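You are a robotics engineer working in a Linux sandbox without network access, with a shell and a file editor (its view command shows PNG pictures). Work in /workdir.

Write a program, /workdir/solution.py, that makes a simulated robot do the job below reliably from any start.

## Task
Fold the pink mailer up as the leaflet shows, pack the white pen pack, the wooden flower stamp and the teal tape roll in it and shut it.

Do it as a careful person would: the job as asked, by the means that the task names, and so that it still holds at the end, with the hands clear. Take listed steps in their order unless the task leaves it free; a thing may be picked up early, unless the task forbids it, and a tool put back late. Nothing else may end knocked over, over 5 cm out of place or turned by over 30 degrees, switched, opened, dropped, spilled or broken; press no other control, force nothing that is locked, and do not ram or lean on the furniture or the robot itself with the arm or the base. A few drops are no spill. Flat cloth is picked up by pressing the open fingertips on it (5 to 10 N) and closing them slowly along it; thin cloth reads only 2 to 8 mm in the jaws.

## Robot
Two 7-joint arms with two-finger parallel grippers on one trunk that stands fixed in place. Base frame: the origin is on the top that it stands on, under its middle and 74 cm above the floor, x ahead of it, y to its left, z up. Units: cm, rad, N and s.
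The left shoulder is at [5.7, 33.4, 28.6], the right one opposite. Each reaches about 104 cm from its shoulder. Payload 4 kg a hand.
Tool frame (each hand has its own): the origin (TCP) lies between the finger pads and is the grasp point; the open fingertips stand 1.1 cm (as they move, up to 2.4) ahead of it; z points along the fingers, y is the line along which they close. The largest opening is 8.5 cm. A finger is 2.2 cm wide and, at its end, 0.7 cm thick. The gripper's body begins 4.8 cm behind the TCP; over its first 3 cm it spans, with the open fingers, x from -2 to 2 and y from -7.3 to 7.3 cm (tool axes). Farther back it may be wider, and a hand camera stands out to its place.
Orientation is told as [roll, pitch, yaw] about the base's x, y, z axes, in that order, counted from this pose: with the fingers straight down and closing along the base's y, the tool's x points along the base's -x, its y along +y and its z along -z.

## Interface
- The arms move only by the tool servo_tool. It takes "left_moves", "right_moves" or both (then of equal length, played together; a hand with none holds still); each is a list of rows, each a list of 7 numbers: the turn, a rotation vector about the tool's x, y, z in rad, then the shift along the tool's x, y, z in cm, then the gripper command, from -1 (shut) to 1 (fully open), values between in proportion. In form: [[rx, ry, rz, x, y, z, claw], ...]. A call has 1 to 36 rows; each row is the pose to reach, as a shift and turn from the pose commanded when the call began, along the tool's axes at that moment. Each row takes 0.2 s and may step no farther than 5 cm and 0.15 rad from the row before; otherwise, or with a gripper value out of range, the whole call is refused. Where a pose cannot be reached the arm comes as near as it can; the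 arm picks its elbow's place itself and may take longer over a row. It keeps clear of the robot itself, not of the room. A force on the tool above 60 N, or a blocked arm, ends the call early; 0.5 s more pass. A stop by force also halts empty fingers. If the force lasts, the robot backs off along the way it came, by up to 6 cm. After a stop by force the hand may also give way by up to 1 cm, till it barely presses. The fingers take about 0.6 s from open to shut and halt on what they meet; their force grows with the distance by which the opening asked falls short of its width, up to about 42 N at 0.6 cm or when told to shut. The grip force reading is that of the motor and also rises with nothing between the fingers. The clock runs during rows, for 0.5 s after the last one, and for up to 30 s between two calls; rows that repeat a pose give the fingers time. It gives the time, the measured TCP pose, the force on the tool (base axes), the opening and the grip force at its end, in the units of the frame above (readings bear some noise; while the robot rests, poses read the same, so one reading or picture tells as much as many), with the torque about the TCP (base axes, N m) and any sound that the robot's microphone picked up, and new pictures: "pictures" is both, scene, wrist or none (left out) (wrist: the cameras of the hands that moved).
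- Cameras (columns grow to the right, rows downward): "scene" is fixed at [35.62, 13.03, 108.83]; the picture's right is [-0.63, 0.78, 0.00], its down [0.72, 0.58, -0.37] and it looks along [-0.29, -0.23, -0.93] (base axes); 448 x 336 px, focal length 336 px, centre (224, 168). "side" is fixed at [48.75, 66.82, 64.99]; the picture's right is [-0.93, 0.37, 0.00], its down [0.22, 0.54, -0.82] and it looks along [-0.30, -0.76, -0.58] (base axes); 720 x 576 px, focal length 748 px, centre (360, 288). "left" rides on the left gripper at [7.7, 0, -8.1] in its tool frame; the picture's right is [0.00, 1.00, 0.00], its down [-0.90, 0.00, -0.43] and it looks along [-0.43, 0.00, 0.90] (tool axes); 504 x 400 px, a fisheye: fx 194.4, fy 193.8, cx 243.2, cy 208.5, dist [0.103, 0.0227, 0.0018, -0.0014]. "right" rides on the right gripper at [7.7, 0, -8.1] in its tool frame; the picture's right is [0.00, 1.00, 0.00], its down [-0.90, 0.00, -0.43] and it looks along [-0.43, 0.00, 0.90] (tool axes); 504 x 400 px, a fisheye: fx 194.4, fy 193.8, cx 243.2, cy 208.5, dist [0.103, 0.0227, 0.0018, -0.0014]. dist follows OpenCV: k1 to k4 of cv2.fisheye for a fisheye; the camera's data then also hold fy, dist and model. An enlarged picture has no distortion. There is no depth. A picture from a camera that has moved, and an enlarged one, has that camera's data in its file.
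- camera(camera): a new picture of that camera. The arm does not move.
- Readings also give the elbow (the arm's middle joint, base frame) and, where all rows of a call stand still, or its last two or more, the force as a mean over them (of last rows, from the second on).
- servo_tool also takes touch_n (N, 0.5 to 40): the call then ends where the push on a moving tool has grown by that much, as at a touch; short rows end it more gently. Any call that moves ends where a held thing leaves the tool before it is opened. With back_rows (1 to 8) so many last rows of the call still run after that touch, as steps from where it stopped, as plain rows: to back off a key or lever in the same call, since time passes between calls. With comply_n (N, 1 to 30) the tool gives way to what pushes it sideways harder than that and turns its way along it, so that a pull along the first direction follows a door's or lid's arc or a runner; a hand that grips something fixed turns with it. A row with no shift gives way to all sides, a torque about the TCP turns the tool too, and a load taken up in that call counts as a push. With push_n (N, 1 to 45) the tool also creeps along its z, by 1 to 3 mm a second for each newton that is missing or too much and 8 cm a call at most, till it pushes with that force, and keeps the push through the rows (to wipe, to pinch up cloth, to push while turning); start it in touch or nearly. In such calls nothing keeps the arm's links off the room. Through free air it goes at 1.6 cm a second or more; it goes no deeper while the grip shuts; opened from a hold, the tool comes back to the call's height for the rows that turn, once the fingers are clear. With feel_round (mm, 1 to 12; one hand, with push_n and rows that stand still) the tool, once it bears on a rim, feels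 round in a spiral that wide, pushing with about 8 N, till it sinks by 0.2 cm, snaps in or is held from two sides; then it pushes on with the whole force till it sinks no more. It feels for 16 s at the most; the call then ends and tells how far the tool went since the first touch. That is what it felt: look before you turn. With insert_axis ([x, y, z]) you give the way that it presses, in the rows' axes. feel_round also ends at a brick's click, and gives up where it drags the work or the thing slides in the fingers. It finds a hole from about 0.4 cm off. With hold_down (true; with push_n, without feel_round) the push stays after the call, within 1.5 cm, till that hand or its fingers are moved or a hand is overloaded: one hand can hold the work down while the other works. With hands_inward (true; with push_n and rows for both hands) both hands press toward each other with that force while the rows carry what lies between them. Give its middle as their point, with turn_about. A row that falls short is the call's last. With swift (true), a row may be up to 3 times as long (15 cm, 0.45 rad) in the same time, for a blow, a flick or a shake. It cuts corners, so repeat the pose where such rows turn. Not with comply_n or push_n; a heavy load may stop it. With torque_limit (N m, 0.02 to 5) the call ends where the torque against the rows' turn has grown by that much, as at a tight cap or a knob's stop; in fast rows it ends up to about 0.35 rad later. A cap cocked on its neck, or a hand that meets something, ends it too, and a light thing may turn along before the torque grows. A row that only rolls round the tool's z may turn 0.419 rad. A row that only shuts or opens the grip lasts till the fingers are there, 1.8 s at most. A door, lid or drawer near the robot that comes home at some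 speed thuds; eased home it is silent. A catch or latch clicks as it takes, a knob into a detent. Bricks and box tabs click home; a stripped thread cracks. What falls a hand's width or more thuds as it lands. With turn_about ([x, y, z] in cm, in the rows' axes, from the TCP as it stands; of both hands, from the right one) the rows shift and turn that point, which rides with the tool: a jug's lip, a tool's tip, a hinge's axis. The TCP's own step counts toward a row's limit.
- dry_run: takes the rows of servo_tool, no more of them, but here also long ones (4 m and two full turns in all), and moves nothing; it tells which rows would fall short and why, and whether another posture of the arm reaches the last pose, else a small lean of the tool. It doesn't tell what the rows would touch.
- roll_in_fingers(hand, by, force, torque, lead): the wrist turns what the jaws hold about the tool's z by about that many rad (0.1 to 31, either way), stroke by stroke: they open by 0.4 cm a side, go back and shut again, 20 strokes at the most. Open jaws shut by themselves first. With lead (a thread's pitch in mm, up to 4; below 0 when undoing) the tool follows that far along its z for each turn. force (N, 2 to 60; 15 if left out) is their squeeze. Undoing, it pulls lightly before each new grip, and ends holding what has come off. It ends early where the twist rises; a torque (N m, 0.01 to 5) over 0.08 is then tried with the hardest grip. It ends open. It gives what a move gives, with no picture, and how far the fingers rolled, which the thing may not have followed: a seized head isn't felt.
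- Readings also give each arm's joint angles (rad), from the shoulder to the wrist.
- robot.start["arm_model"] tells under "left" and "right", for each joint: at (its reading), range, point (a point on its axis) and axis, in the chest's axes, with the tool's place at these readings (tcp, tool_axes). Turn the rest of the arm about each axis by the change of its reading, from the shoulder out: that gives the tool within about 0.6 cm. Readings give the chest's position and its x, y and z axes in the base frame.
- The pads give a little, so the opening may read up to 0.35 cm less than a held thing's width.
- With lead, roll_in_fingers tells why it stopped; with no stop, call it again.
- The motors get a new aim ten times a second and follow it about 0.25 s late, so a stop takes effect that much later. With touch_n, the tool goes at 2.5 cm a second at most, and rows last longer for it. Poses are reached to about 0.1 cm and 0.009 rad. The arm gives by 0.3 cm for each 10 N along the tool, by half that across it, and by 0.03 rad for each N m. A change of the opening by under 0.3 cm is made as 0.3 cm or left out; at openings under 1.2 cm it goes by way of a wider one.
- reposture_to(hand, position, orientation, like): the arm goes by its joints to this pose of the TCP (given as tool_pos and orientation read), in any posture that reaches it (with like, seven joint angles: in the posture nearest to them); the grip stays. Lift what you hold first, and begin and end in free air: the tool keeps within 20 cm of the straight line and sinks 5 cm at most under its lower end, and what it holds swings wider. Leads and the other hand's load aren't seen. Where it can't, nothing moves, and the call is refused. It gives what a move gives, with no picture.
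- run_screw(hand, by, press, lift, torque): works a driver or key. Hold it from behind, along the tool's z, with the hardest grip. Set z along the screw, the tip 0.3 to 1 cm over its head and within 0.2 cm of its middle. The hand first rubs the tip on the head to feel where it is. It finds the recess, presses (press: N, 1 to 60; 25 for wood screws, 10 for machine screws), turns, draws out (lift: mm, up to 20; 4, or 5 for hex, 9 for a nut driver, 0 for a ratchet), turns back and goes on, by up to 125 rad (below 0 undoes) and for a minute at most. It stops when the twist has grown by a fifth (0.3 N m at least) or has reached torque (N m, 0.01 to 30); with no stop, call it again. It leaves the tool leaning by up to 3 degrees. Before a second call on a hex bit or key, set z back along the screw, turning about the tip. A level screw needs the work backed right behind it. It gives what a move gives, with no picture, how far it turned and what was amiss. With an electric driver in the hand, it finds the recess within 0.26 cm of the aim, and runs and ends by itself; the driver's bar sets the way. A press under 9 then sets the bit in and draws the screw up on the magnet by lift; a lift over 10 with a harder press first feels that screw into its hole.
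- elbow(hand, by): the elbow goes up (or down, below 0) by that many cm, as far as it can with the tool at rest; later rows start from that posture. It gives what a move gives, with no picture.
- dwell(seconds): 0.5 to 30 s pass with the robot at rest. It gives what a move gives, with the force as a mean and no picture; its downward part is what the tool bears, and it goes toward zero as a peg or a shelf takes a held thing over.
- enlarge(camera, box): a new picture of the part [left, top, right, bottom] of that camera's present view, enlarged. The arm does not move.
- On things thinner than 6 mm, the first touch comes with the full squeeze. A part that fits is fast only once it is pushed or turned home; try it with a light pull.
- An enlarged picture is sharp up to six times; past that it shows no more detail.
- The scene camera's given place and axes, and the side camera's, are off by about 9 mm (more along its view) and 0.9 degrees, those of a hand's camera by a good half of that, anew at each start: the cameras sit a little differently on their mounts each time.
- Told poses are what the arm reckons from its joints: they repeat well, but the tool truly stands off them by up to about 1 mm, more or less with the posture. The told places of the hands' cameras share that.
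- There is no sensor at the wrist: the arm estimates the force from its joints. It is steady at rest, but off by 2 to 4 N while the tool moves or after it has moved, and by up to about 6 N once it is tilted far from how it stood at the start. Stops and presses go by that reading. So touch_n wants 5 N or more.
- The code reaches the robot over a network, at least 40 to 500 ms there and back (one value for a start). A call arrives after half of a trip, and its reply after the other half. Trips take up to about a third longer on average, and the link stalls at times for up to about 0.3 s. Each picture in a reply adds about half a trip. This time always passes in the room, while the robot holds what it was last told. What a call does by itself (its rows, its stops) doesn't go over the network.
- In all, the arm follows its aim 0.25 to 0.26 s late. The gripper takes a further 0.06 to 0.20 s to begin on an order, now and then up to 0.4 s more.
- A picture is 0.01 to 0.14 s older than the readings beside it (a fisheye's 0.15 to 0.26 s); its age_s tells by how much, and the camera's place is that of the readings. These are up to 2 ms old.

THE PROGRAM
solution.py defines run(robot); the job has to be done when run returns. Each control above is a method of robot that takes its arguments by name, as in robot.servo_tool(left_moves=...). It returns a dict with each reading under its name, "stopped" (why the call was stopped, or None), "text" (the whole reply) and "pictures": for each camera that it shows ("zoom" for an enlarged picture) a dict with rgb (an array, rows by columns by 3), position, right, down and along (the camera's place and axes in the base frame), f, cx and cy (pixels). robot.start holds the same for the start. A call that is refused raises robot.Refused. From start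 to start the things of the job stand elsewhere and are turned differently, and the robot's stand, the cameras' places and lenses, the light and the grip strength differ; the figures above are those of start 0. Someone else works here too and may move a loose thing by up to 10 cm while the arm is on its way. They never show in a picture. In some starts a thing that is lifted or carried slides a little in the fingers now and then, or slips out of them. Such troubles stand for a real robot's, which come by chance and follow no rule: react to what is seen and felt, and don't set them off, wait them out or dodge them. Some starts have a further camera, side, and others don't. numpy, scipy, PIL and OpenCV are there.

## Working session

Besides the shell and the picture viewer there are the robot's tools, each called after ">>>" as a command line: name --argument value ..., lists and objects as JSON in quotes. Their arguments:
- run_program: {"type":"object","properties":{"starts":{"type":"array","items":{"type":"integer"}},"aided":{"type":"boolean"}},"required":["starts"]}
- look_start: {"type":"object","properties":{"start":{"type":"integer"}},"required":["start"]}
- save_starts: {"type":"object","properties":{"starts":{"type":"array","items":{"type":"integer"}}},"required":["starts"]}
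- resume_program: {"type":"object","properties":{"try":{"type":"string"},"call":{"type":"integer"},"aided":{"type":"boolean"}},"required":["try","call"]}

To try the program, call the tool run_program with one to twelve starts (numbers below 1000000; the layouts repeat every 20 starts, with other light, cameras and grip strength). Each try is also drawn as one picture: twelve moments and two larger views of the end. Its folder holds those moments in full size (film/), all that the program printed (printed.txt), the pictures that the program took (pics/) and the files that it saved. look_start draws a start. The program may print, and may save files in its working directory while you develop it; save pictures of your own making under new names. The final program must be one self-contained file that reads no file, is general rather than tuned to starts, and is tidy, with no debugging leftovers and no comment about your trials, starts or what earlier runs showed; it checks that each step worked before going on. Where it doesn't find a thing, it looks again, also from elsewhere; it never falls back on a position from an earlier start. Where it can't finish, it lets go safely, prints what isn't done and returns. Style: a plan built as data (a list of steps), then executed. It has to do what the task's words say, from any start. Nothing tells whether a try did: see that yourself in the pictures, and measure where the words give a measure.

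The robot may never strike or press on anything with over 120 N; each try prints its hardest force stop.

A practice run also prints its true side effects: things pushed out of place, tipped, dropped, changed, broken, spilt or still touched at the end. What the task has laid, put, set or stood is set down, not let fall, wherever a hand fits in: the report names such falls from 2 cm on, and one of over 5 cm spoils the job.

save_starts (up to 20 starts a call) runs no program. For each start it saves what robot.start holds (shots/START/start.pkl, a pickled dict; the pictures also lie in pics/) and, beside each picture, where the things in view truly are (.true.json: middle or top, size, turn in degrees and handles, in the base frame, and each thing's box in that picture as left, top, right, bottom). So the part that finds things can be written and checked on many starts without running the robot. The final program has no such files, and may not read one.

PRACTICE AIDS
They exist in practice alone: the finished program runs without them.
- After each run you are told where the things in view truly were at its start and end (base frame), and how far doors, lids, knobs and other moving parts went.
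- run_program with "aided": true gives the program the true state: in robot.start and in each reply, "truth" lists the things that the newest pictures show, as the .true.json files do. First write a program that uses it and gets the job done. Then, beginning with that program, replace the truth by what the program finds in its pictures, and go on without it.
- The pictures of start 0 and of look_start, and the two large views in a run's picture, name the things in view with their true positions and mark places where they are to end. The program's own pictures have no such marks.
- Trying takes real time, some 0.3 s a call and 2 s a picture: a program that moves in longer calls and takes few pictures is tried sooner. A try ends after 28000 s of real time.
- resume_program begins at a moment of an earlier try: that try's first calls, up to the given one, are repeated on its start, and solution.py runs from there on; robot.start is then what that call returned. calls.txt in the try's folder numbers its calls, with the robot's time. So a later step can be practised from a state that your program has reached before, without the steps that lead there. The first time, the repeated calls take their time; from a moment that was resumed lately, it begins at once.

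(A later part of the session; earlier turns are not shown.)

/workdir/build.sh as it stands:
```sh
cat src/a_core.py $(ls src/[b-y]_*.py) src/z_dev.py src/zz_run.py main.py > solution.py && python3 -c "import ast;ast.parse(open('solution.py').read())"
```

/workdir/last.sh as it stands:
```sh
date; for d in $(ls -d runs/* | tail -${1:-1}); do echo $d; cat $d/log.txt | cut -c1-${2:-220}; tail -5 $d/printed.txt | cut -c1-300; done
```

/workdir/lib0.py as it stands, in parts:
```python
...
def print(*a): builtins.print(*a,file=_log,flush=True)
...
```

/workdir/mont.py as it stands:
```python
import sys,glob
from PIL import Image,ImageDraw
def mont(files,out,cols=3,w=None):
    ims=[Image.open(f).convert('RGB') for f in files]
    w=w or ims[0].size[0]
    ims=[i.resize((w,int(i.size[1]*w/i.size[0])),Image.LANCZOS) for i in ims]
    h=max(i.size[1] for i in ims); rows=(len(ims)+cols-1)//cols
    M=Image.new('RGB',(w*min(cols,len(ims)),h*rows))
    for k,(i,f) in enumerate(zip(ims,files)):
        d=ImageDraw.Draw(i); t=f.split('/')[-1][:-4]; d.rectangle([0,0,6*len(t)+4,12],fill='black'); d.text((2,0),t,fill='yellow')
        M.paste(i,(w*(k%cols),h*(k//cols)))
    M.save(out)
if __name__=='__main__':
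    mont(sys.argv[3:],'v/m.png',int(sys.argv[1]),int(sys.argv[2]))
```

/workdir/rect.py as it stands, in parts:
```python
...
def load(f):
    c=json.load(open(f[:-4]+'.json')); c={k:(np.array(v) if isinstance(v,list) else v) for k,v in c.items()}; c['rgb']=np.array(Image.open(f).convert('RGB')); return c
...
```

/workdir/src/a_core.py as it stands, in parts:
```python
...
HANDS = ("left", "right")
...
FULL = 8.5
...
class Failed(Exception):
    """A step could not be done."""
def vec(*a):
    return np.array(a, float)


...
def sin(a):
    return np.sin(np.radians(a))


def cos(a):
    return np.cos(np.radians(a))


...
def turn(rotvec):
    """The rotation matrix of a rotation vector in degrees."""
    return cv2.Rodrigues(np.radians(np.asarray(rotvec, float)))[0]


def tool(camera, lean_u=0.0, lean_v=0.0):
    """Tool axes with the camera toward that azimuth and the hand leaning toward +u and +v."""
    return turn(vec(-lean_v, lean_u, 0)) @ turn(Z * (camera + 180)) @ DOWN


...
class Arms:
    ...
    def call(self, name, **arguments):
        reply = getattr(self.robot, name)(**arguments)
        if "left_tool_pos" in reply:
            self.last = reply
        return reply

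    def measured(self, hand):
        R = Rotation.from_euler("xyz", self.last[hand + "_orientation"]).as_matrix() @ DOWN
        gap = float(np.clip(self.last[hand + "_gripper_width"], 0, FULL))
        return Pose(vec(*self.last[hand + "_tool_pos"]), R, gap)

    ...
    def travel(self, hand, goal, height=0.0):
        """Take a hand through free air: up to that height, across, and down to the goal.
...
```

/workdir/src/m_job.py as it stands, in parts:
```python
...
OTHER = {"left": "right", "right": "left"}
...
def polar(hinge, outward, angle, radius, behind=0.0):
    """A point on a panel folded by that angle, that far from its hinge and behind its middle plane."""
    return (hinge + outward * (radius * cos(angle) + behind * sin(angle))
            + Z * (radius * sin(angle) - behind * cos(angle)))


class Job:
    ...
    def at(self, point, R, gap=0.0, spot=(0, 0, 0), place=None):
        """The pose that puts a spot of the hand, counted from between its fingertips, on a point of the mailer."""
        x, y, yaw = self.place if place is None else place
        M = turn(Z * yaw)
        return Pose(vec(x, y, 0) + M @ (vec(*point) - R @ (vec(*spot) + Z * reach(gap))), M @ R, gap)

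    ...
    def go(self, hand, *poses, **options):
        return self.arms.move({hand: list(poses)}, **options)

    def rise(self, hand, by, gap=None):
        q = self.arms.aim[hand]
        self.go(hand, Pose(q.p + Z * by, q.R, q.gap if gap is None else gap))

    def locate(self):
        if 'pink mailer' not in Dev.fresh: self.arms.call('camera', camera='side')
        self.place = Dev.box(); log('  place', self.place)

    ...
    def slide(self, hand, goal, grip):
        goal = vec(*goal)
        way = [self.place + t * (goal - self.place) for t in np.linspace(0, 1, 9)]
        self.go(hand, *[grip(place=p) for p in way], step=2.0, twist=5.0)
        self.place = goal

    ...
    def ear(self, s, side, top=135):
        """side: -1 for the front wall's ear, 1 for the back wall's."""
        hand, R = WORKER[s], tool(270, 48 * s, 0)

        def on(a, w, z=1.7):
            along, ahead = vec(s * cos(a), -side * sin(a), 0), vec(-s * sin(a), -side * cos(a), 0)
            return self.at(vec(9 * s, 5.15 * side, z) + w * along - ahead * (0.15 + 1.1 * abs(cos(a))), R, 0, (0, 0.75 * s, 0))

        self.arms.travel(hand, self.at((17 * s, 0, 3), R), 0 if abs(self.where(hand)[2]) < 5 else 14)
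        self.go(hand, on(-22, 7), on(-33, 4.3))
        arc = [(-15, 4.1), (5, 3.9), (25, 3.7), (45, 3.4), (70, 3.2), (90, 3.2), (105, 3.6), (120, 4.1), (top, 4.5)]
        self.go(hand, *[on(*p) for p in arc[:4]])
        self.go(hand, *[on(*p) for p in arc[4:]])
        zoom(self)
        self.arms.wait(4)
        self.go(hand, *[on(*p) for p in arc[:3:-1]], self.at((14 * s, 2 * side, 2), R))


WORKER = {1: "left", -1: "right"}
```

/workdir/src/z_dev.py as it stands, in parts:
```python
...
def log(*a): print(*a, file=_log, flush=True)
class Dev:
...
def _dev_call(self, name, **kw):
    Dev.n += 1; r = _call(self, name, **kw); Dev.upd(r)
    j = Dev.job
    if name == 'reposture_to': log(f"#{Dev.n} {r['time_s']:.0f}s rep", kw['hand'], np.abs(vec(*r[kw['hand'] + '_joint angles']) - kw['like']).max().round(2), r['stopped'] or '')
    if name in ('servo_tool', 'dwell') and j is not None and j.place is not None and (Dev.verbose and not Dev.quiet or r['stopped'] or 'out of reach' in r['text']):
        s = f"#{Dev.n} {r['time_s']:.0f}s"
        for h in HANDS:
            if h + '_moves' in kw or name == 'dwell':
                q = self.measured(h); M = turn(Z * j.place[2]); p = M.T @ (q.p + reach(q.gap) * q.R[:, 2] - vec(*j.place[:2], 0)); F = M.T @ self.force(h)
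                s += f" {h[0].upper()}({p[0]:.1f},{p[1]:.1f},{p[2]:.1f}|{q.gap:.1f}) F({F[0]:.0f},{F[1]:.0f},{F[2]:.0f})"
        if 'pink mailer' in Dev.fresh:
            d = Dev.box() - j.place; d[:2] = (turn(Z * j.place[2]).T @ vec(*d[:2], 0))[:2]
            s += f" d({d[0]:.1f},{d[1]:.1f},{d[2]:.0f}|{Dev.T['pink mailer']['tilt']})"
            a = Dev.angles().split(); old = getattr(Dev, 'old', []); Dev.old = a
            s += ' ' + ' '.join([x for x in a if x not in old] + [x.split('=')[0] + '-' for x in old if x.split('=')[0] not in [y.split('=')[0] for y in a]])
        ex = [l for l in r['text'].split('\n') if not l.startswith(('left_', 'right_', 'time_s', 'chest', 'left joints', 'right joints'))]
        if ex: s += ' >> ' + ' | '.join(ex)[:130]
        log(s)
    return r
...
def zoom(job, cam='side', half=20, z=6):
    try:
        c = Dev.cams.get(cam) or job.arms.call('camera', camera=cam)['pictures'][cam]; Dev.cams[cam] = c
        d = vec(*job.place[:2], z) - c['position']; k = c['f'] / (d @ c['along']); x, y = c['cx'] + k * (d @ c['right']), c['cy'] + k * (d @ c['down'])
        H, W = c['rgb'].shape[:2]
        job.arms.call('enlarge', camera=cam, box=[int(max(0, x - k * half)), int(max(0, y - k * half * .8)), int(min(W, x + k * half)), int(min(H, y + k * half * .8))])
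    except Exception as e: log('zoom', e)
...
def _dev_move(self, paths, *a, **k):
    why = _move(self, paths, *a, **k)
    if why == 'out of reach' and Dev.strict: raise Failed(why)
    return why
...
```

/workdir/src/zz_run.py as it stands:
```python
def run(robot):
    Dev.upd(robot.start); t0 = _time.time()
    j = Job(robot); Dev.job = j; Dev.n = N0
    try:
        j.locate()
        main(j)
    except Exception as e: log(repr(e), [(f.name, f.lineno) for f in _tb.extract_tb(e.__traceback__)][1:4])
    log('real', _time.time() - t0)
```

View /workdir/v/m.png

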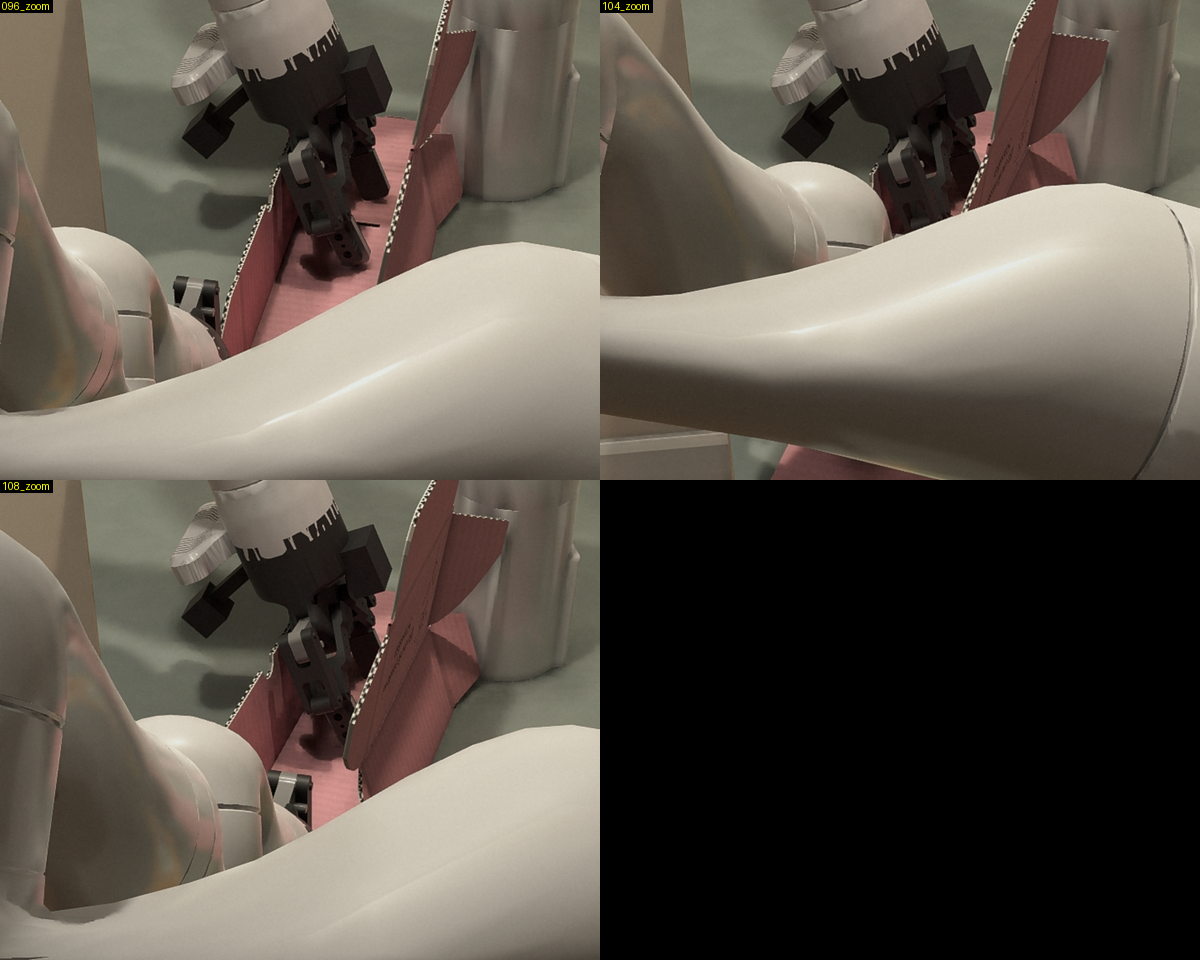

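```bash
cd /workdir && python3 - <<'E'
s=open('src/z_dev.py').read()
s=s.replace("if why == 'out of reach' and Dev.strict: raise Failed(why)","if why and Dev.strict and 'touch_n' not in k: raise Failed(why)")
s=s.replace("if not l.startswith(('left_',","if not l.startswith(('stops so far', 'left_',")
open('src/z_dev.py','w').write(s)
s=open('src/m_job.py').read()
s=s.replace('''        self.go(hand, *[on(*p) for p in arc[4:]])
        zoom(self)''','''        self.go(hand, *[on(*p) for p in arc[4:]])
        zoom(self, 'scene')''')
open('src/m_job.py','w').write(s)
E
cat > main.py <<'E'
N0 = 64
def main(j):
    j.ear(1, -1); j.ear(1, 1); j.go("left", j.at((26,0,6), tool(270))); zoom(j); zoom(j,'scene')
E
sh build.sh
```

```text
(no output)
```

>>> resume_program --try "022_start7" --call 64 --aided true

```text
start 7: the program ran to its end; ended at 216 s after 19 calls; force stops 0; side effects: mailer is still touched; mailer left side is still touched; picture: runs/023_start7/film.png
truly, at the start (base frame, cm): pink mailer middle [22.4, -19.7, 0.2], turned 72.0 degrees; white pen pack middle [9.0, 14.7, 1.8], turned 95.0 degrees; pink mailer inside top [22.0, -19.5, 0.3], turned 72.0 degrees; wooden flower stamp middle [21.9, 14.0, 1.8], turned -175.0 degrees; teal tape roll middle [29.3, 18.2, 1.7], turned 95.0 degrees; pink mailer right inner wall middle [28.6, 0.2, 0.2], turned to 0.0 degrees (shut 90.0, open 0.0); pink mailer right wall top middle [27.5, -3.5, 0.2], turned to 0.0 degrees (shut 90.0, open 0.0); pink mailer front wall middle [30.7, -22.3, 0.2], turned to -0.0 degrees (shut 90.0, open 0.0); pink mailer right front ear middle [34.0, -11.5, 0.2], turned to -0.0 degrees (shut 90.0, open 0.0); pink mailer right outer wall middle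 [26.3, -7.3, 0.2], turned to -0.0 degrees (shut 90.0, open 0.0); pink mailer left front ear middle [27.2, -33.0, 0.2], turned to -0.0 degrees (shut 90.0, open 0.0); order board middle [17.0, 15.5, 0.5], turned 95.0 degrees; pink mailer right back ear middle [17.5, -6.3, 0.2], turned to 0.0 degrees (shut 90.0, open 0.0); pink mailer left outer wall middle [18.4, -32.1, 0.2], turned to -0.0 degrees (shut 90.0, open 0.0); pink mailer left wall top middle [17.2, -35.9, 0.2], turned to 0.0 degrees (shut 90.0, open 0.0)
truly, at the end (base frame, cm): pink mailer middle [23.1, -18.6, 0.2], turned 69.0 degrees; white pen pack middle [9.0, 14.7, 1.8], turned 95.0 degrees; pink mailer inside top [22.8, -18.5, 0.3], turned 69.0 degrees; wooden flower stamp middle [21.9, 14.0, 1.8], turned -175.0 degrees; teal tape roll middle [29.3, 18.2, 1.7], turned 95.0 degrees; pink mailer left outer wall middle [18.4, -30.7, 0.2], turned to -0.0 degrees (shut 90.0, open 0.0); pink mailer left back ear middle [13.1, -26.7, 3.5], turned to -18.3 degrees (shut 90.0, open 0.0); pink mailer left front ear middle [24.8, -31.3, 3.6], turned to -16.2 degrees (shut 90.0, open 0.0); pink mailer back wall middle [17.8, -16.5, 3.8], turned to 81.0 degrees (shut 90.0, open 0.0); pink mailer left wall top middle [16.9, -34.4, 0.2], turned to 0.3 degrees (shut 90.0, open 0.0); pink mailer right inner wall middle [30.8, 0.8, 0.2], turned to -0.0 degrees (shut 90.0, open 0.0); pink mailer front wall middle [28.3, -20.6, 3.8], turned to 84.4 degrees (shut 90.0, open 0.0); pink mailer right wall top middle [29.4, -2.8, 0.2], turned to -0.0 degrees (shut 90.0, open 0.0); pink mailer left lid wing middle [10.9, -25.5, 11.5], turned to 0.0 degrees (shut 90.0, open 0.0); pink mailer left inner wall middle [15.5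, -38.1, 0.2], turned to -0.0 degrees (shut 90.0, open 0.0); pink mailer lid middle [14.8, -15.4, 11.6], turned to -23.3 degrees (shut 90.0, open 0.0)
truly, parts that move: pink mailer right inner wall turns from 90 (shut) to 0 (open) degrees: 0 at the start, 0 to 0 on the way, -0 at the end; pink mailer right wall top turns from 90 (shut) to 0 (open) degrees: 0 at the start, 0 to 0 on the way, -0 at the end; pink mailer front wall turns from 90 (shut) to 0 (open) degrees: -0 at the start, -0 to 148.7 on the way, 84.4 at the end; pink mailer right front ear turns from 90 (shut) to 0 (open) degrees: -0 at the start, -34.4 to 131.4 on the way, 76.9 at the end; pink mailer right outer wall turns from 90 (shut) to 0 (open) degrees: -0 at the start, -0 to 0.1 on the way, 0.1 at the end; pink mailer left front ear turns from 90 (shut) to 0 (open) degrees: -0 at the start, -34.4 to -0 on the way, -16.2 at the end; pink mailer right back ear turns from 90 (shut) to 0 (open) degrees: 0 at the start, -38.5 to 130.2 on the way, 75.8 at the end; pink mailer left outer wall turns from 90 (shut) to 0 (open) degrees: -0 at the start, -0 to -0 on the way, -0 at the end
```

```bash
cd /workdir && sh last.sh 1; d=$(ls -d runs/* | tail -1); python3 mont.py 2 600 $d/pics/*zoom.png
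```

```text
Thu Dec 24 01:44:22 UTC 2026
runs/023_start7
  place [ 23.2  -18.6   68.58]
#66 183s L(12.5,-8.4,1.0|0.0) F(-1,1,-0) d(0.0,0.0,0|0) bw=83 fw=88 lbe=-18 lfe=-16 rfe=-16
#67 185s L(12.6,-3.4,1.1|0.0) F(-0,-0,-1) d(-0.0,0.1,0|0) rbe=-18 rfe=42
#68 187s L(7.0,-1.4,1.1|0.0) F(-2,3,0) d(-0.0,0.1,0|0) fw=85 rfe=131
#71 194s L(7.0,-1.4,1.1|0.0) F(-1,2,0) R(-8.0,2.4,0.6|8.5) F(3,3,26) d(-0.0,0.1,0|0) 
#72 196s L(13.9,-2.0,2.0|0.0) F(-0,1,-2) d(-0.0,0.1,0|0) fw=84 rfe=77
#74 200s L(12.5,8.4,1.1|0.0) F(-1,2,-1) d(-0.0,0.1,0|0) rfe-
#75 202s L(12.6,3.4,1.1|0.0) F(-1,3,-0) d(-0.0,0.1,0|0) bw=85 rbe=43 rfe=77 fw-
#76 204s L(6.9,1.3,1.1|0.0) F(-0,0,-1) d(0.0,0.0,0|0) fw=84 rbe=130
#78 209s L(6.9,1.3,1.1|0.0) F(-1,-0,-1) R(-8.0,2.4,0.6|8.5) F(2,3,26) d(-0.0,0.1,0|0) 
#79 211s L(14.0,2.0,2.0|0.0) F(-4,2,-2) d(-0.0,0.1,0|0) bw=81 rbe=76
#80 213s L(25.9,-0.0,6.0|0.0) F(-0,1,0) d(-0.0,0.1,0|0) l=-23 rbe- rfe-
real 92.35241103172302
```

View /workdir/v/m.png

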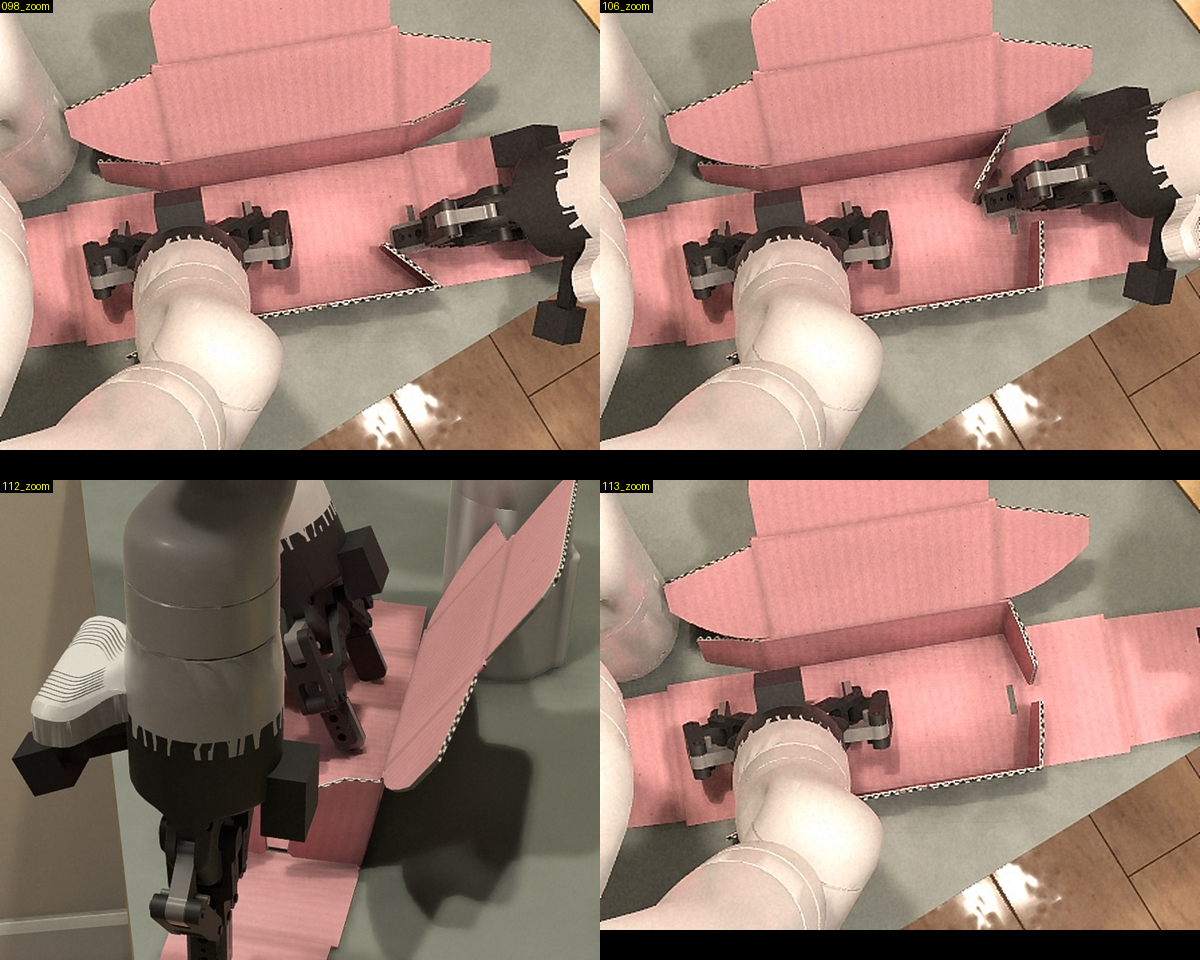

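```bash
cd /workdir && python3 - <<'E'
s=open('src/m_job.py').read()
s=s.replace('''

WORKER = {1''','''
    def release(self, hand, by=2.5):
        self.rise(hand, by)
        self.arms.aim[hand] = self.arms.measured(hand)._replace(gap=self.arms.aim[hand].gap)

    def pinch(self, s, gap=0.0, lift=0.0, pitch=0.0, wall=88.0, place=None):
        """The pose of the hand that holds the upright front wall while the end s is folded."""
        pivot, M = vec(-9.33 * s, 0, 0), turn(-Y * s * pitch)
        point = polar(vec(-5.5 * s, -5.15, 0.15), -Y, wall, 3.8) + lift * Z
        return self.at(pivot + M @ (point - pivot), M @ tool(90 + 90 * s, 0, wall - 90), gap, place=place)

    def take_wall(self, s):
        hand = OTHER[WORKER[s]]
        self.arms.travel(hand, self.pinch(s, 5, 6), 14)
        self.locate()
        self.go(hand, self.pinch(s, 5, 5), self.pinch(s, 5))
        self.go(hand, self.pinch(s))

    def side_wall(self, s):
        hand, holder, out = WORKER[s], OTHER[WORKER[s]], X * s
        hinge = vec(9.33 * s, 0, 0.15)

        def under(outer, bend, lean, r=5.3, behind=0.15, gap=0.0):
            corner = polar(polar(hinge, out, outer, 7.3), out, outer + bend / 2, 0.68)
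            return self.at(polar(corner, out, outer + bend, r, behind), tool(270, lean * s), gap, (0, s * (gap / 2 + 0.7), 0))

        def astride(lean, gap, back=0.0, z=3.0):
            return self.at((s * (9.45 + back), 0, z), tool(270, lean * s), gap, (0, -s * gap / 2, 0))

        self.go(holder, self.pinch(s, pitch=5), self.pinch(s, pitch=11))
        self.arms.travel(hand, under(12, 0, 40, 9.5), 9)
        self.go(hand, under(14, 0, 40))
        self.go(holder, self.pinch(s, pitch=5), self.pinch(s, lift=-0.1))
        self.go(hand, under(25, 15, 42), under(45, 28, 45))
        self.go(hand, under(60, 42, 48))
        zoom(self, 'scene')
        self.go(hand, *[under(60, 42, 48, gap=g) for g in (2, 4, 6, 7.3, 7.3)])
        self.go(hand, astride(48, 7.3, 4, 6), astride(48, 7.3, 1.5, 4.7))
        self.go(hand, astride(48, 7.3))
        zoom(self, 'scene')
        for lean in (40, 32, 24, 18, 12, 8, 4, 0):
            self.go(hand, astride(lean, 8.9 * sin(lean) + 1.0 * cos(lean)))
            if lean in (24, 0): zoom(self, 'scene')
        self.go(hand, self.arms.aim[hand]._replace(gap=0))
        self.go(hand, self.arms.aim[hand]._replace(gap=4))
        self.rise(hand, 8)


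WORKER = {1''')
open('src/m_job.py','w').write(s)
E
cat > main.py <<'E'
N0 = 80
def main(j):
    j.go("left", j.at((28,0,10), tool(270,30)))
    j.release("right"); j.go("right", j.at((-8,-1.5,10), tool(270,0,-24), FULL))
    j.take_wall(1); j.side_wall(1); zoom(j); zoom(j,'scene')
E
sh build.sh
```

```text
(no output)
```

>>> resume_program --try "023_start7" --call 80 --aided true

```text
start 7: the program ran to its end; ended at 233 s after 9 calls; force stops 0; side effects: mailer front is still touched; mailer left dust is still touched; picture: runs/024_start7/film.png
truly, at the start (base frame, cm): pink mailer middle [22.4, -19.7, 0.2], turned 72.0 degrees; white pen pack middle [9.0, 14.7, 1.8], turned 95.0 degrees; pink mailer inside top [22.0, -19.5, 0.3], turned 72.0 degrees; wooden flower stamp middle [21.9, 14.0, 1.8], turned -175.0 degrees; teal tape roll middle [29.3, 18.2, 1.7], turned 95.0 degrees; pink mailer right inner wall middle [28.6, 0.2, 0.2], turned to 0.0 degrees (shut 90.0, open 0.0); pink mailer right wall top middle [27.5, -3.5, 0.2], turned to 0.0 degrees (shut 90.0, open 0.0); pink mailer front wall middle [30.7, -22.3, 0.2], turned to -0.0 degrees (shut 90.0, open 0.0); pink mailer right front ear middle [34.0, -11.5, 0.2], turned to -0.0 degrees (shut 90.0, open 0.0); pink mailer right outer wall middle [26.3, -7.3, 0.2], turned to -0.0 degrees (shut 90.0, open 0.0); pink mailer left front ear middle [27.2, -33.0, 0.2], turned to -0.0 degrees (shut 90.0, open 0.0); order board middle [17.0, 15.5, 0.5], turned 95.0 degrees; pink mailer right back ear middle [17.5, -6.3, 0.2], turned to 0.0 degrees (shut 90.0, open 0.0); pink mailer left outer wall middle [18.4, -32.1, 0.2], turned to -0.0 degrees (shut 90.0, open 0.0); pink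 mailer left wall top middle [17.2, -35.9, 0.2], turned to 0.0 degrees (shut 90.0, open 0.0)
truly, at the end (base frame, cm): pink mailer middle [23.2, -18.7, 0.3], turned 68.0 degrees; white pen pack middle [9.0, 14.7, 1.8], turned 95.0 degrees; pink mailer inside top [22.9, -18.6, 0.4], turned 68.0 degrees; wooden flower stamp middle [21.9, 14.0, 1.8], turned -175.0 degrees; teal tape roll middle [29.3, 18.2, 1.7], turned 95.0 degrees; pink mailer front wall middle [28.1, -20.7, 3.9], turned to 87.4 degrees (shut 90.0, open 0.0); pink mailer left front ear middle [24.6, -31.3, 3.7], turned to -16.2 degrees (shut 90.0, open 0.0); pink mailer left outer wall middle [18.4, -30.8, 0.2], turned to 0.4 degrees (shut 90.0, open 0.0); pink mailer back wall middle [17.8, -16.6, 3.8], turned to 80.0 degrees (shut 90.0, open 0.0); pink mailer left back ear middle [13.1, -26.7, 3.5], turned to -18.3 degrees (shut 90.0, open 0.0); pink mailer left wall top middle [17.0, -34.5, 0.2], turned to 0.2 degrees (shut 90.0, open 0.0); pink mailer right inner wall middle [30.9, 0.7, 0.4], turned to -0.0 degrees (shut 90.0, open 0.0); pink mailer right front ear middle [29.6, -11.0, 3.9], turned to 76.9 degrees (shut 90.0, open 0.0); pink mailer left lid wing middle [10.6, -25.5, 11.4], turned to 0.3 degrees (shut 90.0, open 0.0); pink mailer lid middle [14.6, -15.4, 11.5], turned to -23.5 degrees (shut 90.0, open 0.0); pink mailer right wall top middle [29.5, -2.9, 0.4], turned to -0.0 degrees (shut 90.0, open 0.0)
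truly, parts that move: pink mailer right inner wall turns from 90 (shut) to 0 (open) degrees: 0 at the start, 0 to 0 on the way, -0 at the end; pink mailer right wall top turns from 90 (shut) to 0 (open) degrees: 0 at the start, 0 to 0 on the way, -0 at the end; pink mailer front wall turns from 90 (shut) to 0 (open) degrees: -0 at the start, -0 to 88.2 on the way, 87.4 at the end; pink mailer right front ear turns from 90 (shut) to 0 (open) degrees: -0 at the start, -16.3 to 131.4 on the way, 76.9 at the end; pink mailer right outer wall turns from 90 (shut) to 0 (open) degrees: -0 at the start, -0 to 0.1 on the way, 0 at the end; pink mailer left front ear turns from 90 (shut) to 0 (open) degrees: -0 at the start, -16.3 to -0 on the way, -16.2 at the end; pink mailer right back ear turns from 90 (shut) to 0 (open) degrees: 0 at the start, -18.4 to 130.2 on the way, 75.8 at the end; pink mailer left outer wall turns from 90 (shut) to 0 (open) degrees: -0 at the start, -0 to 0.4 on the way, 0.4 at the end
```

```bash
cd /workdir && sh last.sh 1; d=$(ls -d runs/* | tail -1); python3 mont.py 3 500 $d/pics/*zoom.png
```

```text
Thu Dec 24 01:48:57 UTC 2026
runs/024_start7
  place [ 23.1  -18.6   68.58]
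#81 215s L(28.0,0.0,9.9|0.0) F(-2,1,0) d(0.0,0.0,0|0) bw=81 fw=84 lbe=-18 lfe=-16 l=-23
#82 217s R(-7.9,2.3,2.5|8.5) F(2,2,-1) d(0.0,0.0,0|0) 
#83 218s R(-8.1,-1.6,10.1|8.5) F(1,3,0) d(0.0,0.0,0|0) 
#85 226s rep right 0.03 
  place [ 23.1  -18.6   68.58]
#87 230s R(-5.5,-5.3,3.9|5.0) F(2,2,2) d(0.0,0.0,0|0) rfe=77
#88 232s R(-5.5,-5.3,3.9|0.3) F(2,1,1) d(-0.1,-0.0,-0|0) bw=80 fw=88 l=-24
#89 233s R(-5.5,-5.4,4.1|0.3) F(2,-1,0) d(-0.1,-0.1,-0|1) fw=87 >> right hand out of reach, approached as far as the arm can: row 1 (row 1: joint 4, 7 at its end (1 is at the shoulder); short by 0.
Failed('out of reach') [('main', 501), ('side_wall', 388), ('go', 221)]
real 41.29040813446045Traceback (most recent call last):
  File "/workdir/mont.py", line 14, in <module>
    mont(sys.argv[3:],'v/m.png',int(sys.argv[1]),int(sys.argv[2]))
    ~~~~^^^^^^^^^^^^^^^^^^^^^^^^^^^^^^^^^^^^^^^^^^^^^^^^^^^^^^^^^^
  File "/workdir/mont.py", line 4, in mont
    ims=[Image.open(f).convert('RGB') for f in files]
         ~~~~~~~~~~^^^
    fp = builtins.open(filename, "rb")
FileNotFoundError: [Errno 2] No such file or directory: 'runs/024_start7/pics/*zoom.png'
```

View /workdir/v/m.png

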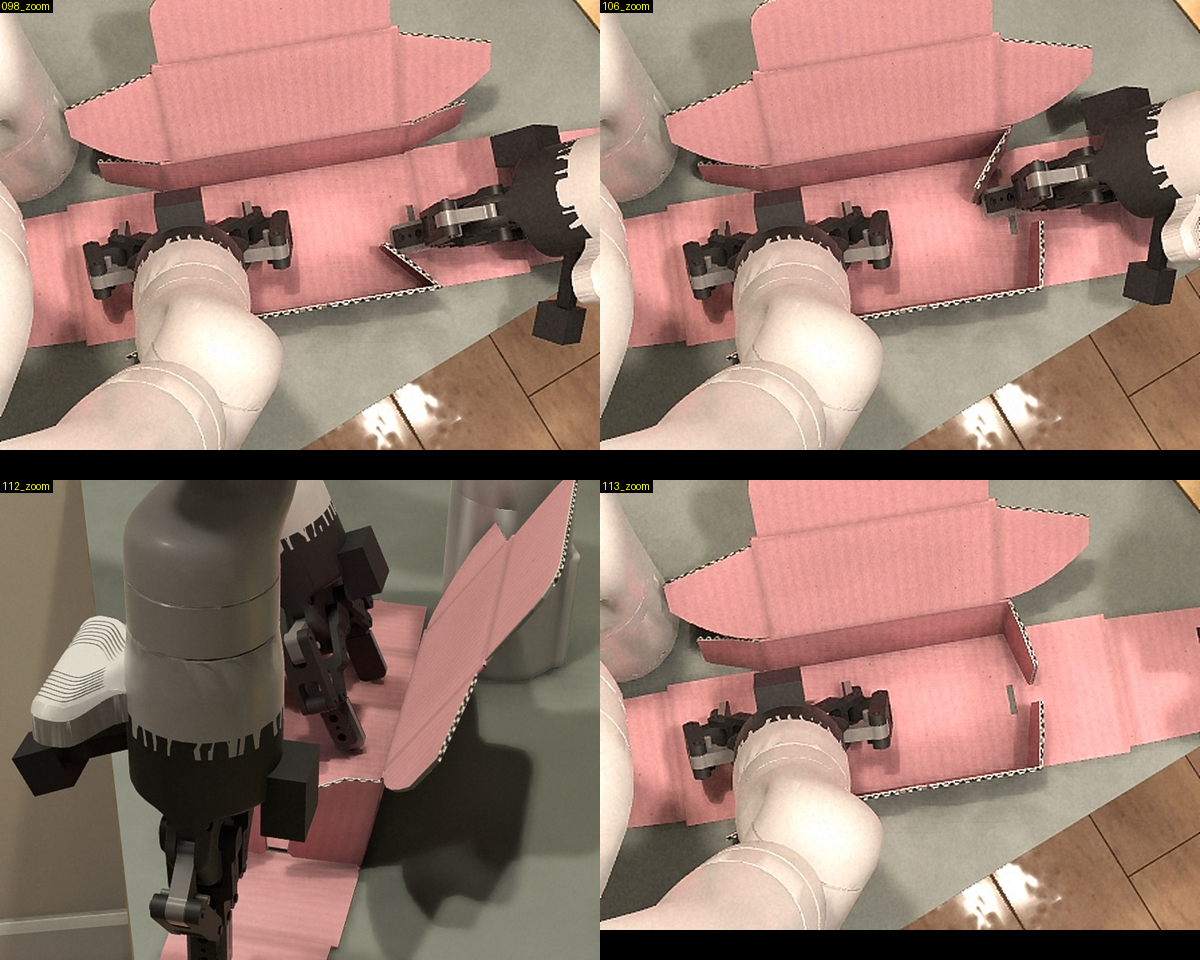

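```bash
cd /workdir && python3 - <<'E'
import pickle
s=pickle.load(open('shots/7/start.pkl','rb'))
for h in ('left','right'):
    m=s['arm_model'][h]
    print(h, m if not isinstance(m,dict) else {k:(v if k!='joints' else [(j['at'],j['range']) for j in v]) for k,v in m.items()})
E
ls runs/024_start7; cat runs/024_start7/calls.txt | tail -3; grep -n "89" runs/024_start7/log.txt
```

```text
left {'at': [0.13142, 0.40038, -0.54542, 1.5317, 0.21328, 1.2692, 2.43648], 'range': [[-3.05433, 3.05433], [-2.19911, 2.19911], [-3.05433, 3.05433], [0.03491, 2.53073], [-3.05433, 3.05433], [-2.04204, 2.04204], [-3.05433, 3.05433]], 'point': [[6.0, 33.0, -12.83], [6.07, 33.53, 0.0], [14.28, 33.09, 19.38], [22.04, 31.52, 38.88], [36.82, 18.11, 32.82], [44.51, 11.54, 29.68], [44.5, 11.53, 12.93]], 'axis': [[0.0, 0.0, -1.0], [0.1311, 0.9914, 0.0], [0.3863, -0.0511, 0.9209], [0.5856, 0.785, -0.2021], [0.7272, -0.619, -0.2969], [0.6482, 0.7615, 0.0], [0.0002, -0.0001, -1.0]], 'slides': [False, False, False, False, False, False, False], 'tcp': [44.5, 11.53, -1.27], 'tool_axes': [[-1.0, 0.0001, -0.0002], [0.0001, 1.0, -0.0001], [0.0002, -0.0001, -1.0]]}
right {'at': [-0.63094, 0.59236, -1.3542, 1.47794, 0.57648, 1.52734, 2.43264], 'range': [[-3.05433, 3.05433], [-2.19911, 2.19911], [-3.05433, 3.05433], [0.03491, 2.53073], [-3.05433, 3.05433], [-2.04204, 2.04204], [-3.05433, 3.05433]], 'point': [[6.0, -33.0, -12.83], [5.68, -33.43, 0.0], [14.79, -40.88, 17.46], [23.94, -47.39, 35.26], [39.42, -33.43, 34.72], [47.44, -26.53, 34.27], [47.43, -26.5, 17.52]], 'axis': [[0.0, 0.0, 1.0], [0.59, 0.8074, 0.0], [-0.4508, 0.3293, -0.8297], [-0.5275, 0.6515, 0.5452], [-0.7588, -0.65, 0.0425], [-0.6505, 0.7595, 0.0007], [-0.0001, -0.0011, 1.0]], 'slides': [False, False, False, False, False, False, False],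 'tcp': [47.44, -26.48, 3.32], 'tool_axes': [[-1.0, 0.0007, -0.0001], [0.0007, 1.0, 0.0011], [0.0001, 0.0011, -1.0]]}
calls.txt
film
film.png
log.txt
printed.txt
solution.py
87 229.9 s servo_tool
88 231.6 s servo_tool
89 232.8 s servo_tool
9:#89 233s R(-5.5,-5.4,4.1|0.3) F(2,-1,0) d(-0.1,-0.1,-0|1) fw=87 >> right hand out of reach, approached as far as the arm can: row 1 (row 1: joint 4, 7 at its end (1 is at the shoulder); short by 0.
```

```bash
cd /workdir && python3 - <<'E'
s=open('src/m_job.py').read()
s=s.replace("tool(90 + 90 * s, 0, wall - 90)","tool(90 - 90 * s, 0, wall - 90)").replace("vec(-5.5 * s, -5.15, 0.15)","vec(-6.2 * s, -5.15, 0.15)")
s=s.replace('''        self.go(hand, self.pinch(s))

''','''        self.go(hand, self.pinch(s))
        self.slide(hand, BENCH[s], lambda place: self.pinch(s, place=place))

''')
s+='BENCH = {1: (28, -20, 80), -1: (28, -8, 100)}\n'
open('src/m_job.py','w').write(s)
E
cat > main.py <<'E'
N0 = 83
def main(j):
    j.take_wall(1); j.side_wall(1); zoom(j); zoom(j,'scene')
E
cat > show.sh <<'E'
sh last.sh 1 ${3:-200}; d=$(ls -d runs/* | tail -1); python3 mont.py ${1:-3} ${2:-500} $d/pics/*zoom.png 2>/dev/null || python3 -c "
from PIL import Image; Image.open('$d/film.png').convert('RGB').resize((1000,800)).save('v/m.png')"
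E
sh build.sh
```

```text
(no output)
```

>>> resume_program --try "024_start7" --call 83 --aided true

```text
start 7: the program ran to its end; ended at 266 s after 32 calls; force stops 0; side effects: mailer front is still touched; picture: runs/025_start7/film.png
truly, at the start (base frame, cm): pink mailer middle [22.4, -19.7, 0.2], turned 72.0 degrees; white pen pack middle [9.0, 14.7, 1.8], turned 95.0 degrees; pink mailer inside top [22.0, -19.5, 0.3], turned 72.0 degrees; wooden flower stamp middle [21.9, 14.0, 1.8], turned -175.0 degrees; teal tape roll middle [29.3, 18.2, 1.7], turned 95.0 degrees; pink mailer right inner wall middle [28.6, 0.2, 0.2], turned to 0.0 degrees (shut 90.0, open 0.0); pink mailer right wall top middle [27.5, -3.5, 0.2], turned to 0.0 degrees (shut 90.0, open 0.0); pink mailer front wall middle [30.7, -22.3, 0.2], turned to -0.0 degrees (shut 90.0, open 0.0); pink mailer right front ear middle [34.0, -11.5, 0.2], turned to -0.0 degrees (shut 90.0, open 0.0); pink mailer right outer wall middle [26.3, -7.3, 0.2], turned to -0.0 degrees (shut 90.0, open 0.0); pink mailer left front ear middle [27.2, -33.0, 0.2], turned to -0.0 degrees (shut 90.0, open 0.0); order board middle [17.0, 15.5, 0.5], turned 95.0 degrees; pink mailer right back ear middle [17.5, -6.3, 0.2], turned to 0.0 degrees (shut 90.0, open 0.0); pink mailer left outer wall middle [18.4, -32.1, 0.2], turned to -0.0 degrees (shut 90.0, open 0.0); pink mailer left wall top middle [17.2, -35.9, 0.2], turned to 0.0 degrees (shut 90.0, open 0.0)
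truly, at the end (base frame, cm): pink mailer middle [27.9, -20.1, 0.2], turned 80.0 degrees; white pen pack middle [9.0, 14.7, 1.8], turned 95.0 degrees; pink mailer inside top [27.5, -20.0, 0.3], turned 80.0 degrees; wooden flower stamp middle [21.9, 14.0, 1.8], turned -175.0 degrees; teal tape roll middle [29.3, 18.2, 1.7], turned 95.0 degrees; pink mailer right inner wall middle [29.8, -9.5, 8.0], turned to 51.6 degrees (shut 90.0, open 0.0); pink mailer left front ear middle [31.8, -32.2, 3.6], turned to -16.6 degrees (shut 90.0, open 0.0); pink mailer front wall middle [33.1, -21.0, 3.8], turned to 88.0 degrees (shut 90.0, open 0.0); pink mailer right wall top middle [30.4, -6.3, 6.1], turned to 51.5 degrees (shut 90.0, open 0.0); pink mailer right front ear middle [32.5, -11.6, 3.7], turned to 84.4 degrees (shut 90.0, open 0.0); pink mailer right back ear middle [25.3, -9.9, 4.2], turned to 75.8 degrees (shut 90.0, open 0.0); pink mailer left outer wall middle [25.7, -32.9, 0.2], turned to 0.4 degrees (shut 90.0, open 0.0); pink mailer right outer wall middle [30.0, -8.6, 3.0], turned to 49.7 degrees (shut 90.0, open 0.0); pink mailer right lid wing middle [18.8, -7.4, 10.5], turned to 0.2 degrees (shut 90.0, open 0.0); pink mailer back wall middle [21.6, -19.0, 3.6], turned to 69.0 degrees (shut 90.0, open 0.0); pink mailer left wall top middle [25.0, -36.8, 0.2], turned to 0.7 degrees (shut 90.0, open 0.0)
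truly, parts that move: pink mailer right inner wall turns from 90 (shut) to 0 (open) degrees: 0 at the start, 0 to 90 on the way, 51.6 at the end; pink mailer right wall top turns from 90 (shut) to 0 (open) degrees: 0 at the start, 0 to 88.5 on the way, 51.5 at the end; pink mailer front wall turns from 90 (shut) to 0 (open) degrees: -0 at the start, -0 to 90.1 on the way, 88 at the end; pink mailer right front ear turns from 90 (shut) to 0 (open) degrees: -0 at the start, -0 to 90.1 on the way, 84.4 at the end; pink mailer right outer wall turns from 90 (shut) to 0 (open) degrees: -0 at the start, -0 to 90.4 on the way, 49.7 at the end; pink mailer left front ear turns from 90 (shut) to 0 (open) degrees: -0 at the start, -16.6 to -0 on the way, -16.6 at the end; pink mailer right back ear turns from 90 (shut) to 0 (open) degrees: 0 at the start, 0 to 90.1 on the way, 75.8 at the end; pink mailer left outer wall turns from 90 (shut) to 0 (open) degrees: -0 at the start, -0 to 8.2 on the way, 0.4 at the end
```

```bash
cd /workdir && sh show.sh
```

```text
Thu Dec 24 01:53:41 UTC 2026
runs/025_start7
  place [ 23.1  -18.6   68.58]
  place [ 23.1  -18.6   68.58]
#85 224s R(-6.1,-5.2,3.9|5.0) F(2,1,0) d(0.0,0.0,0|0) bw=81 fw=84 lbe=-18 lfe=-16 l=-23 rfe=77
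#86 225s R(-6.2,-5.2,3.9|0.3) F(2,1,0) d(-0.1,0.1,-0|0) bw=80 fw=88
#87 228s R(-4.5,-11.4,3.9|0.3) F(2,2,-0) d(0.4,-5.0,12|0) bw=69 l-
#88 230s R(-6.9,-5.2,4.6|0.3) F(4,1,4) d(-0.4,0.0,0|10) bw=70 fw=90 lbe=-16 low=8
#90 233s L(22.9,0.0,2.8|0.0) F(-1,2,-1) d(-0.5,0.0,0|10) 
#91 235s R(-6.2,-5.2,3.9|0.3) F(0,3,4) d(-0.2,0.1,0|0) fw=88 lfe=-17 rbe=76 riw=8 row=13 rwt=8 low-
#92 236s L(17.1,0.0,10.4|0.0) F(0,2,-1) d(-0.2,0.1,0|0) rfe=84 row=48 rwt=11
#93 238s L(12.7,-0.0,11.8|0.0) F(-0,2,-2) d(-0.2,0.1,0|0) rbe=81 rfe=87 riw=6 row=70 rwt=8 lbe-
#96 241s L(15.1,-0.0,9.2|7.3) F(-0,2,0) d(-0.1,0.1,0|0) rbe=82 riw=4 row=72 rwt=7
#97 242s L(8.6,-0.0,7.4|7.4) F(3,3,1) d(-0.1,0.1,0|0) rbe=90 rfe=90 riw=14 row=90 rwt=37
#98 244s L(7.1,0.0,5.8|7.4) F(-0,3,0) d(-0.2,0.1,0|0) riw=12 rwt=67
#100 246s L(7.1,-0.0,5.2|6.5) F(-2,1,1) d(-0.1,-0.0,0|0) rbe=89 rfe=89 row=89 rwt=83
#101 248s L(7.2,-0.0,4.5|5.6) F(-2,2,1) d(-0.1,-0.0,-0|0) riw=28 rwt=85
#102 249s L(7.5,0.0,3.9|4.5) F(-1,2,2) d(-0.1,-0.0,0|0) riw=44 rwt=87
#104 252s L(7.7,-0.0,3.6|3.8) F(-1,3,2) d(-0.1,-0.0,-0|0) bw=69 riw=53 row=88 rwt=88
#105 253s L(8.1,-0.0,3.4|2.9) F(-2,2,2) d(0.0,0.0,-0|0) riw=66 row=89
#106 255s L(8.4,-0.0,3.2|2.2) F(-2,1,0) d(0.0,0.0,-0|0) riw=75
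#107 256s L(8.5,-0.0,3.2|1.9) F(-4,0,2) d(0.0,0.0,-0|0) riw=80 rwt=87
#108 258s L(8.7,-0.0,3.3|1.8) F(-4,2,4) d(0.0,0.0,-0|0) riw=89 rwt=80
#110 260s L(8.7,-0.0,3.3|1.7) F(-4,1,4) d(0.0,0.0,-0|0) riw=90
#111 262s L(8.6,-0.0,3.5|4.1) F(-1,2,0) d(-0.1,-0.0,-0|0) riw=82 row=88 rwt=73
#112 263s L(9.0,-0.0,11.2|4.1) F(0,-1,1) d(-0.1,0.1,-0|0) rbe=76 rfe=84 riw=52 row=50 rwt=52
real 165.35063362121582
```

View /workdir/v/m.png

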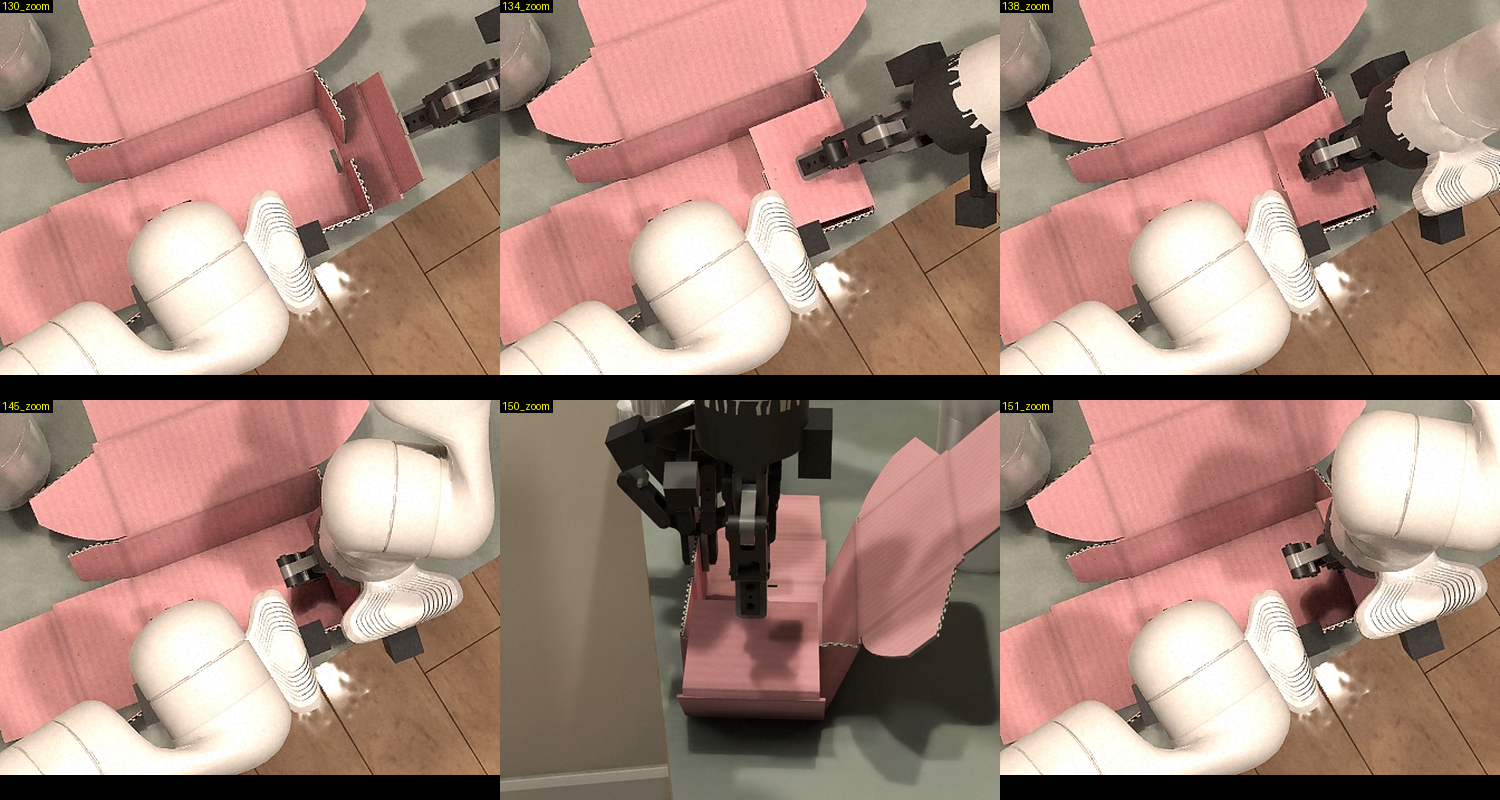

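```bash
cd /workdir && cat >> src/z_dev.py <<'E'
def dev_project(c, P):
    d = P - c['position']; x, y, z = d @ c['right'], d @ c['down'], d @ c['along']
    if c.get('model') == 'fisheye':
        r = np.hypot(x, y) + 1e-9; t = np.arctan2(r, z); k = c['dist']; td = t * (1 + k[0] * t**2 + k[1] * t**4 + k[2] * t**6 + k[3] * t**8)
        return np.stack([c['cx'] + c['f'] * td * x / r, c['cy'] + c['fy'] * td * y / r], -1)
    return np.stack([c['cx'] + c['f'] * x / z, c['cy'] + c['f'] * y / z], -1)
def peek(job, cam, point, half=6):
    try:
        c = Dev.cams.get(cam) or job.arms.call('camera', camera=cam)['pictures'][cam]
        if cam not in HANDS: Dev.cams[cam] = c
        P = vec(*job.place[:2], 0) + turn(Z * job.place[2]) @ vec(*point)
        x, y = dev_project(c, P); k = c['f'] / np.linalg.norm(P - c['position']) * half; H, W = c['rgb'].shape[:2]
        x, y = np.clip(x, k, W - k), np.clip(y, .8 * k, H - .8 * k)
        job.arms.call('enlarge', camera=cam, box=[int(x - k), int(y - .8 * k), int(x + k), int(y + .8 * k)])
    except Exception as e: log('peek', e)
E
cat > main.py <<'E'
N0 = 110
def main(j):
    for k in ('pink mailer right inner wall','pink mailer right wall top','pink mailer right outer wall','pink mailer right back ear','pink mailer'): log(Dev.T.get(k))
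    log(j.arms.last['text'])
    peek(j,'right',(7.5,0,1.5),7); peek(j,'side',(8,0,4),9); peek(j,'left',(8,-2,5),6)
E
sh build.sh
```

```text
(no output)
```

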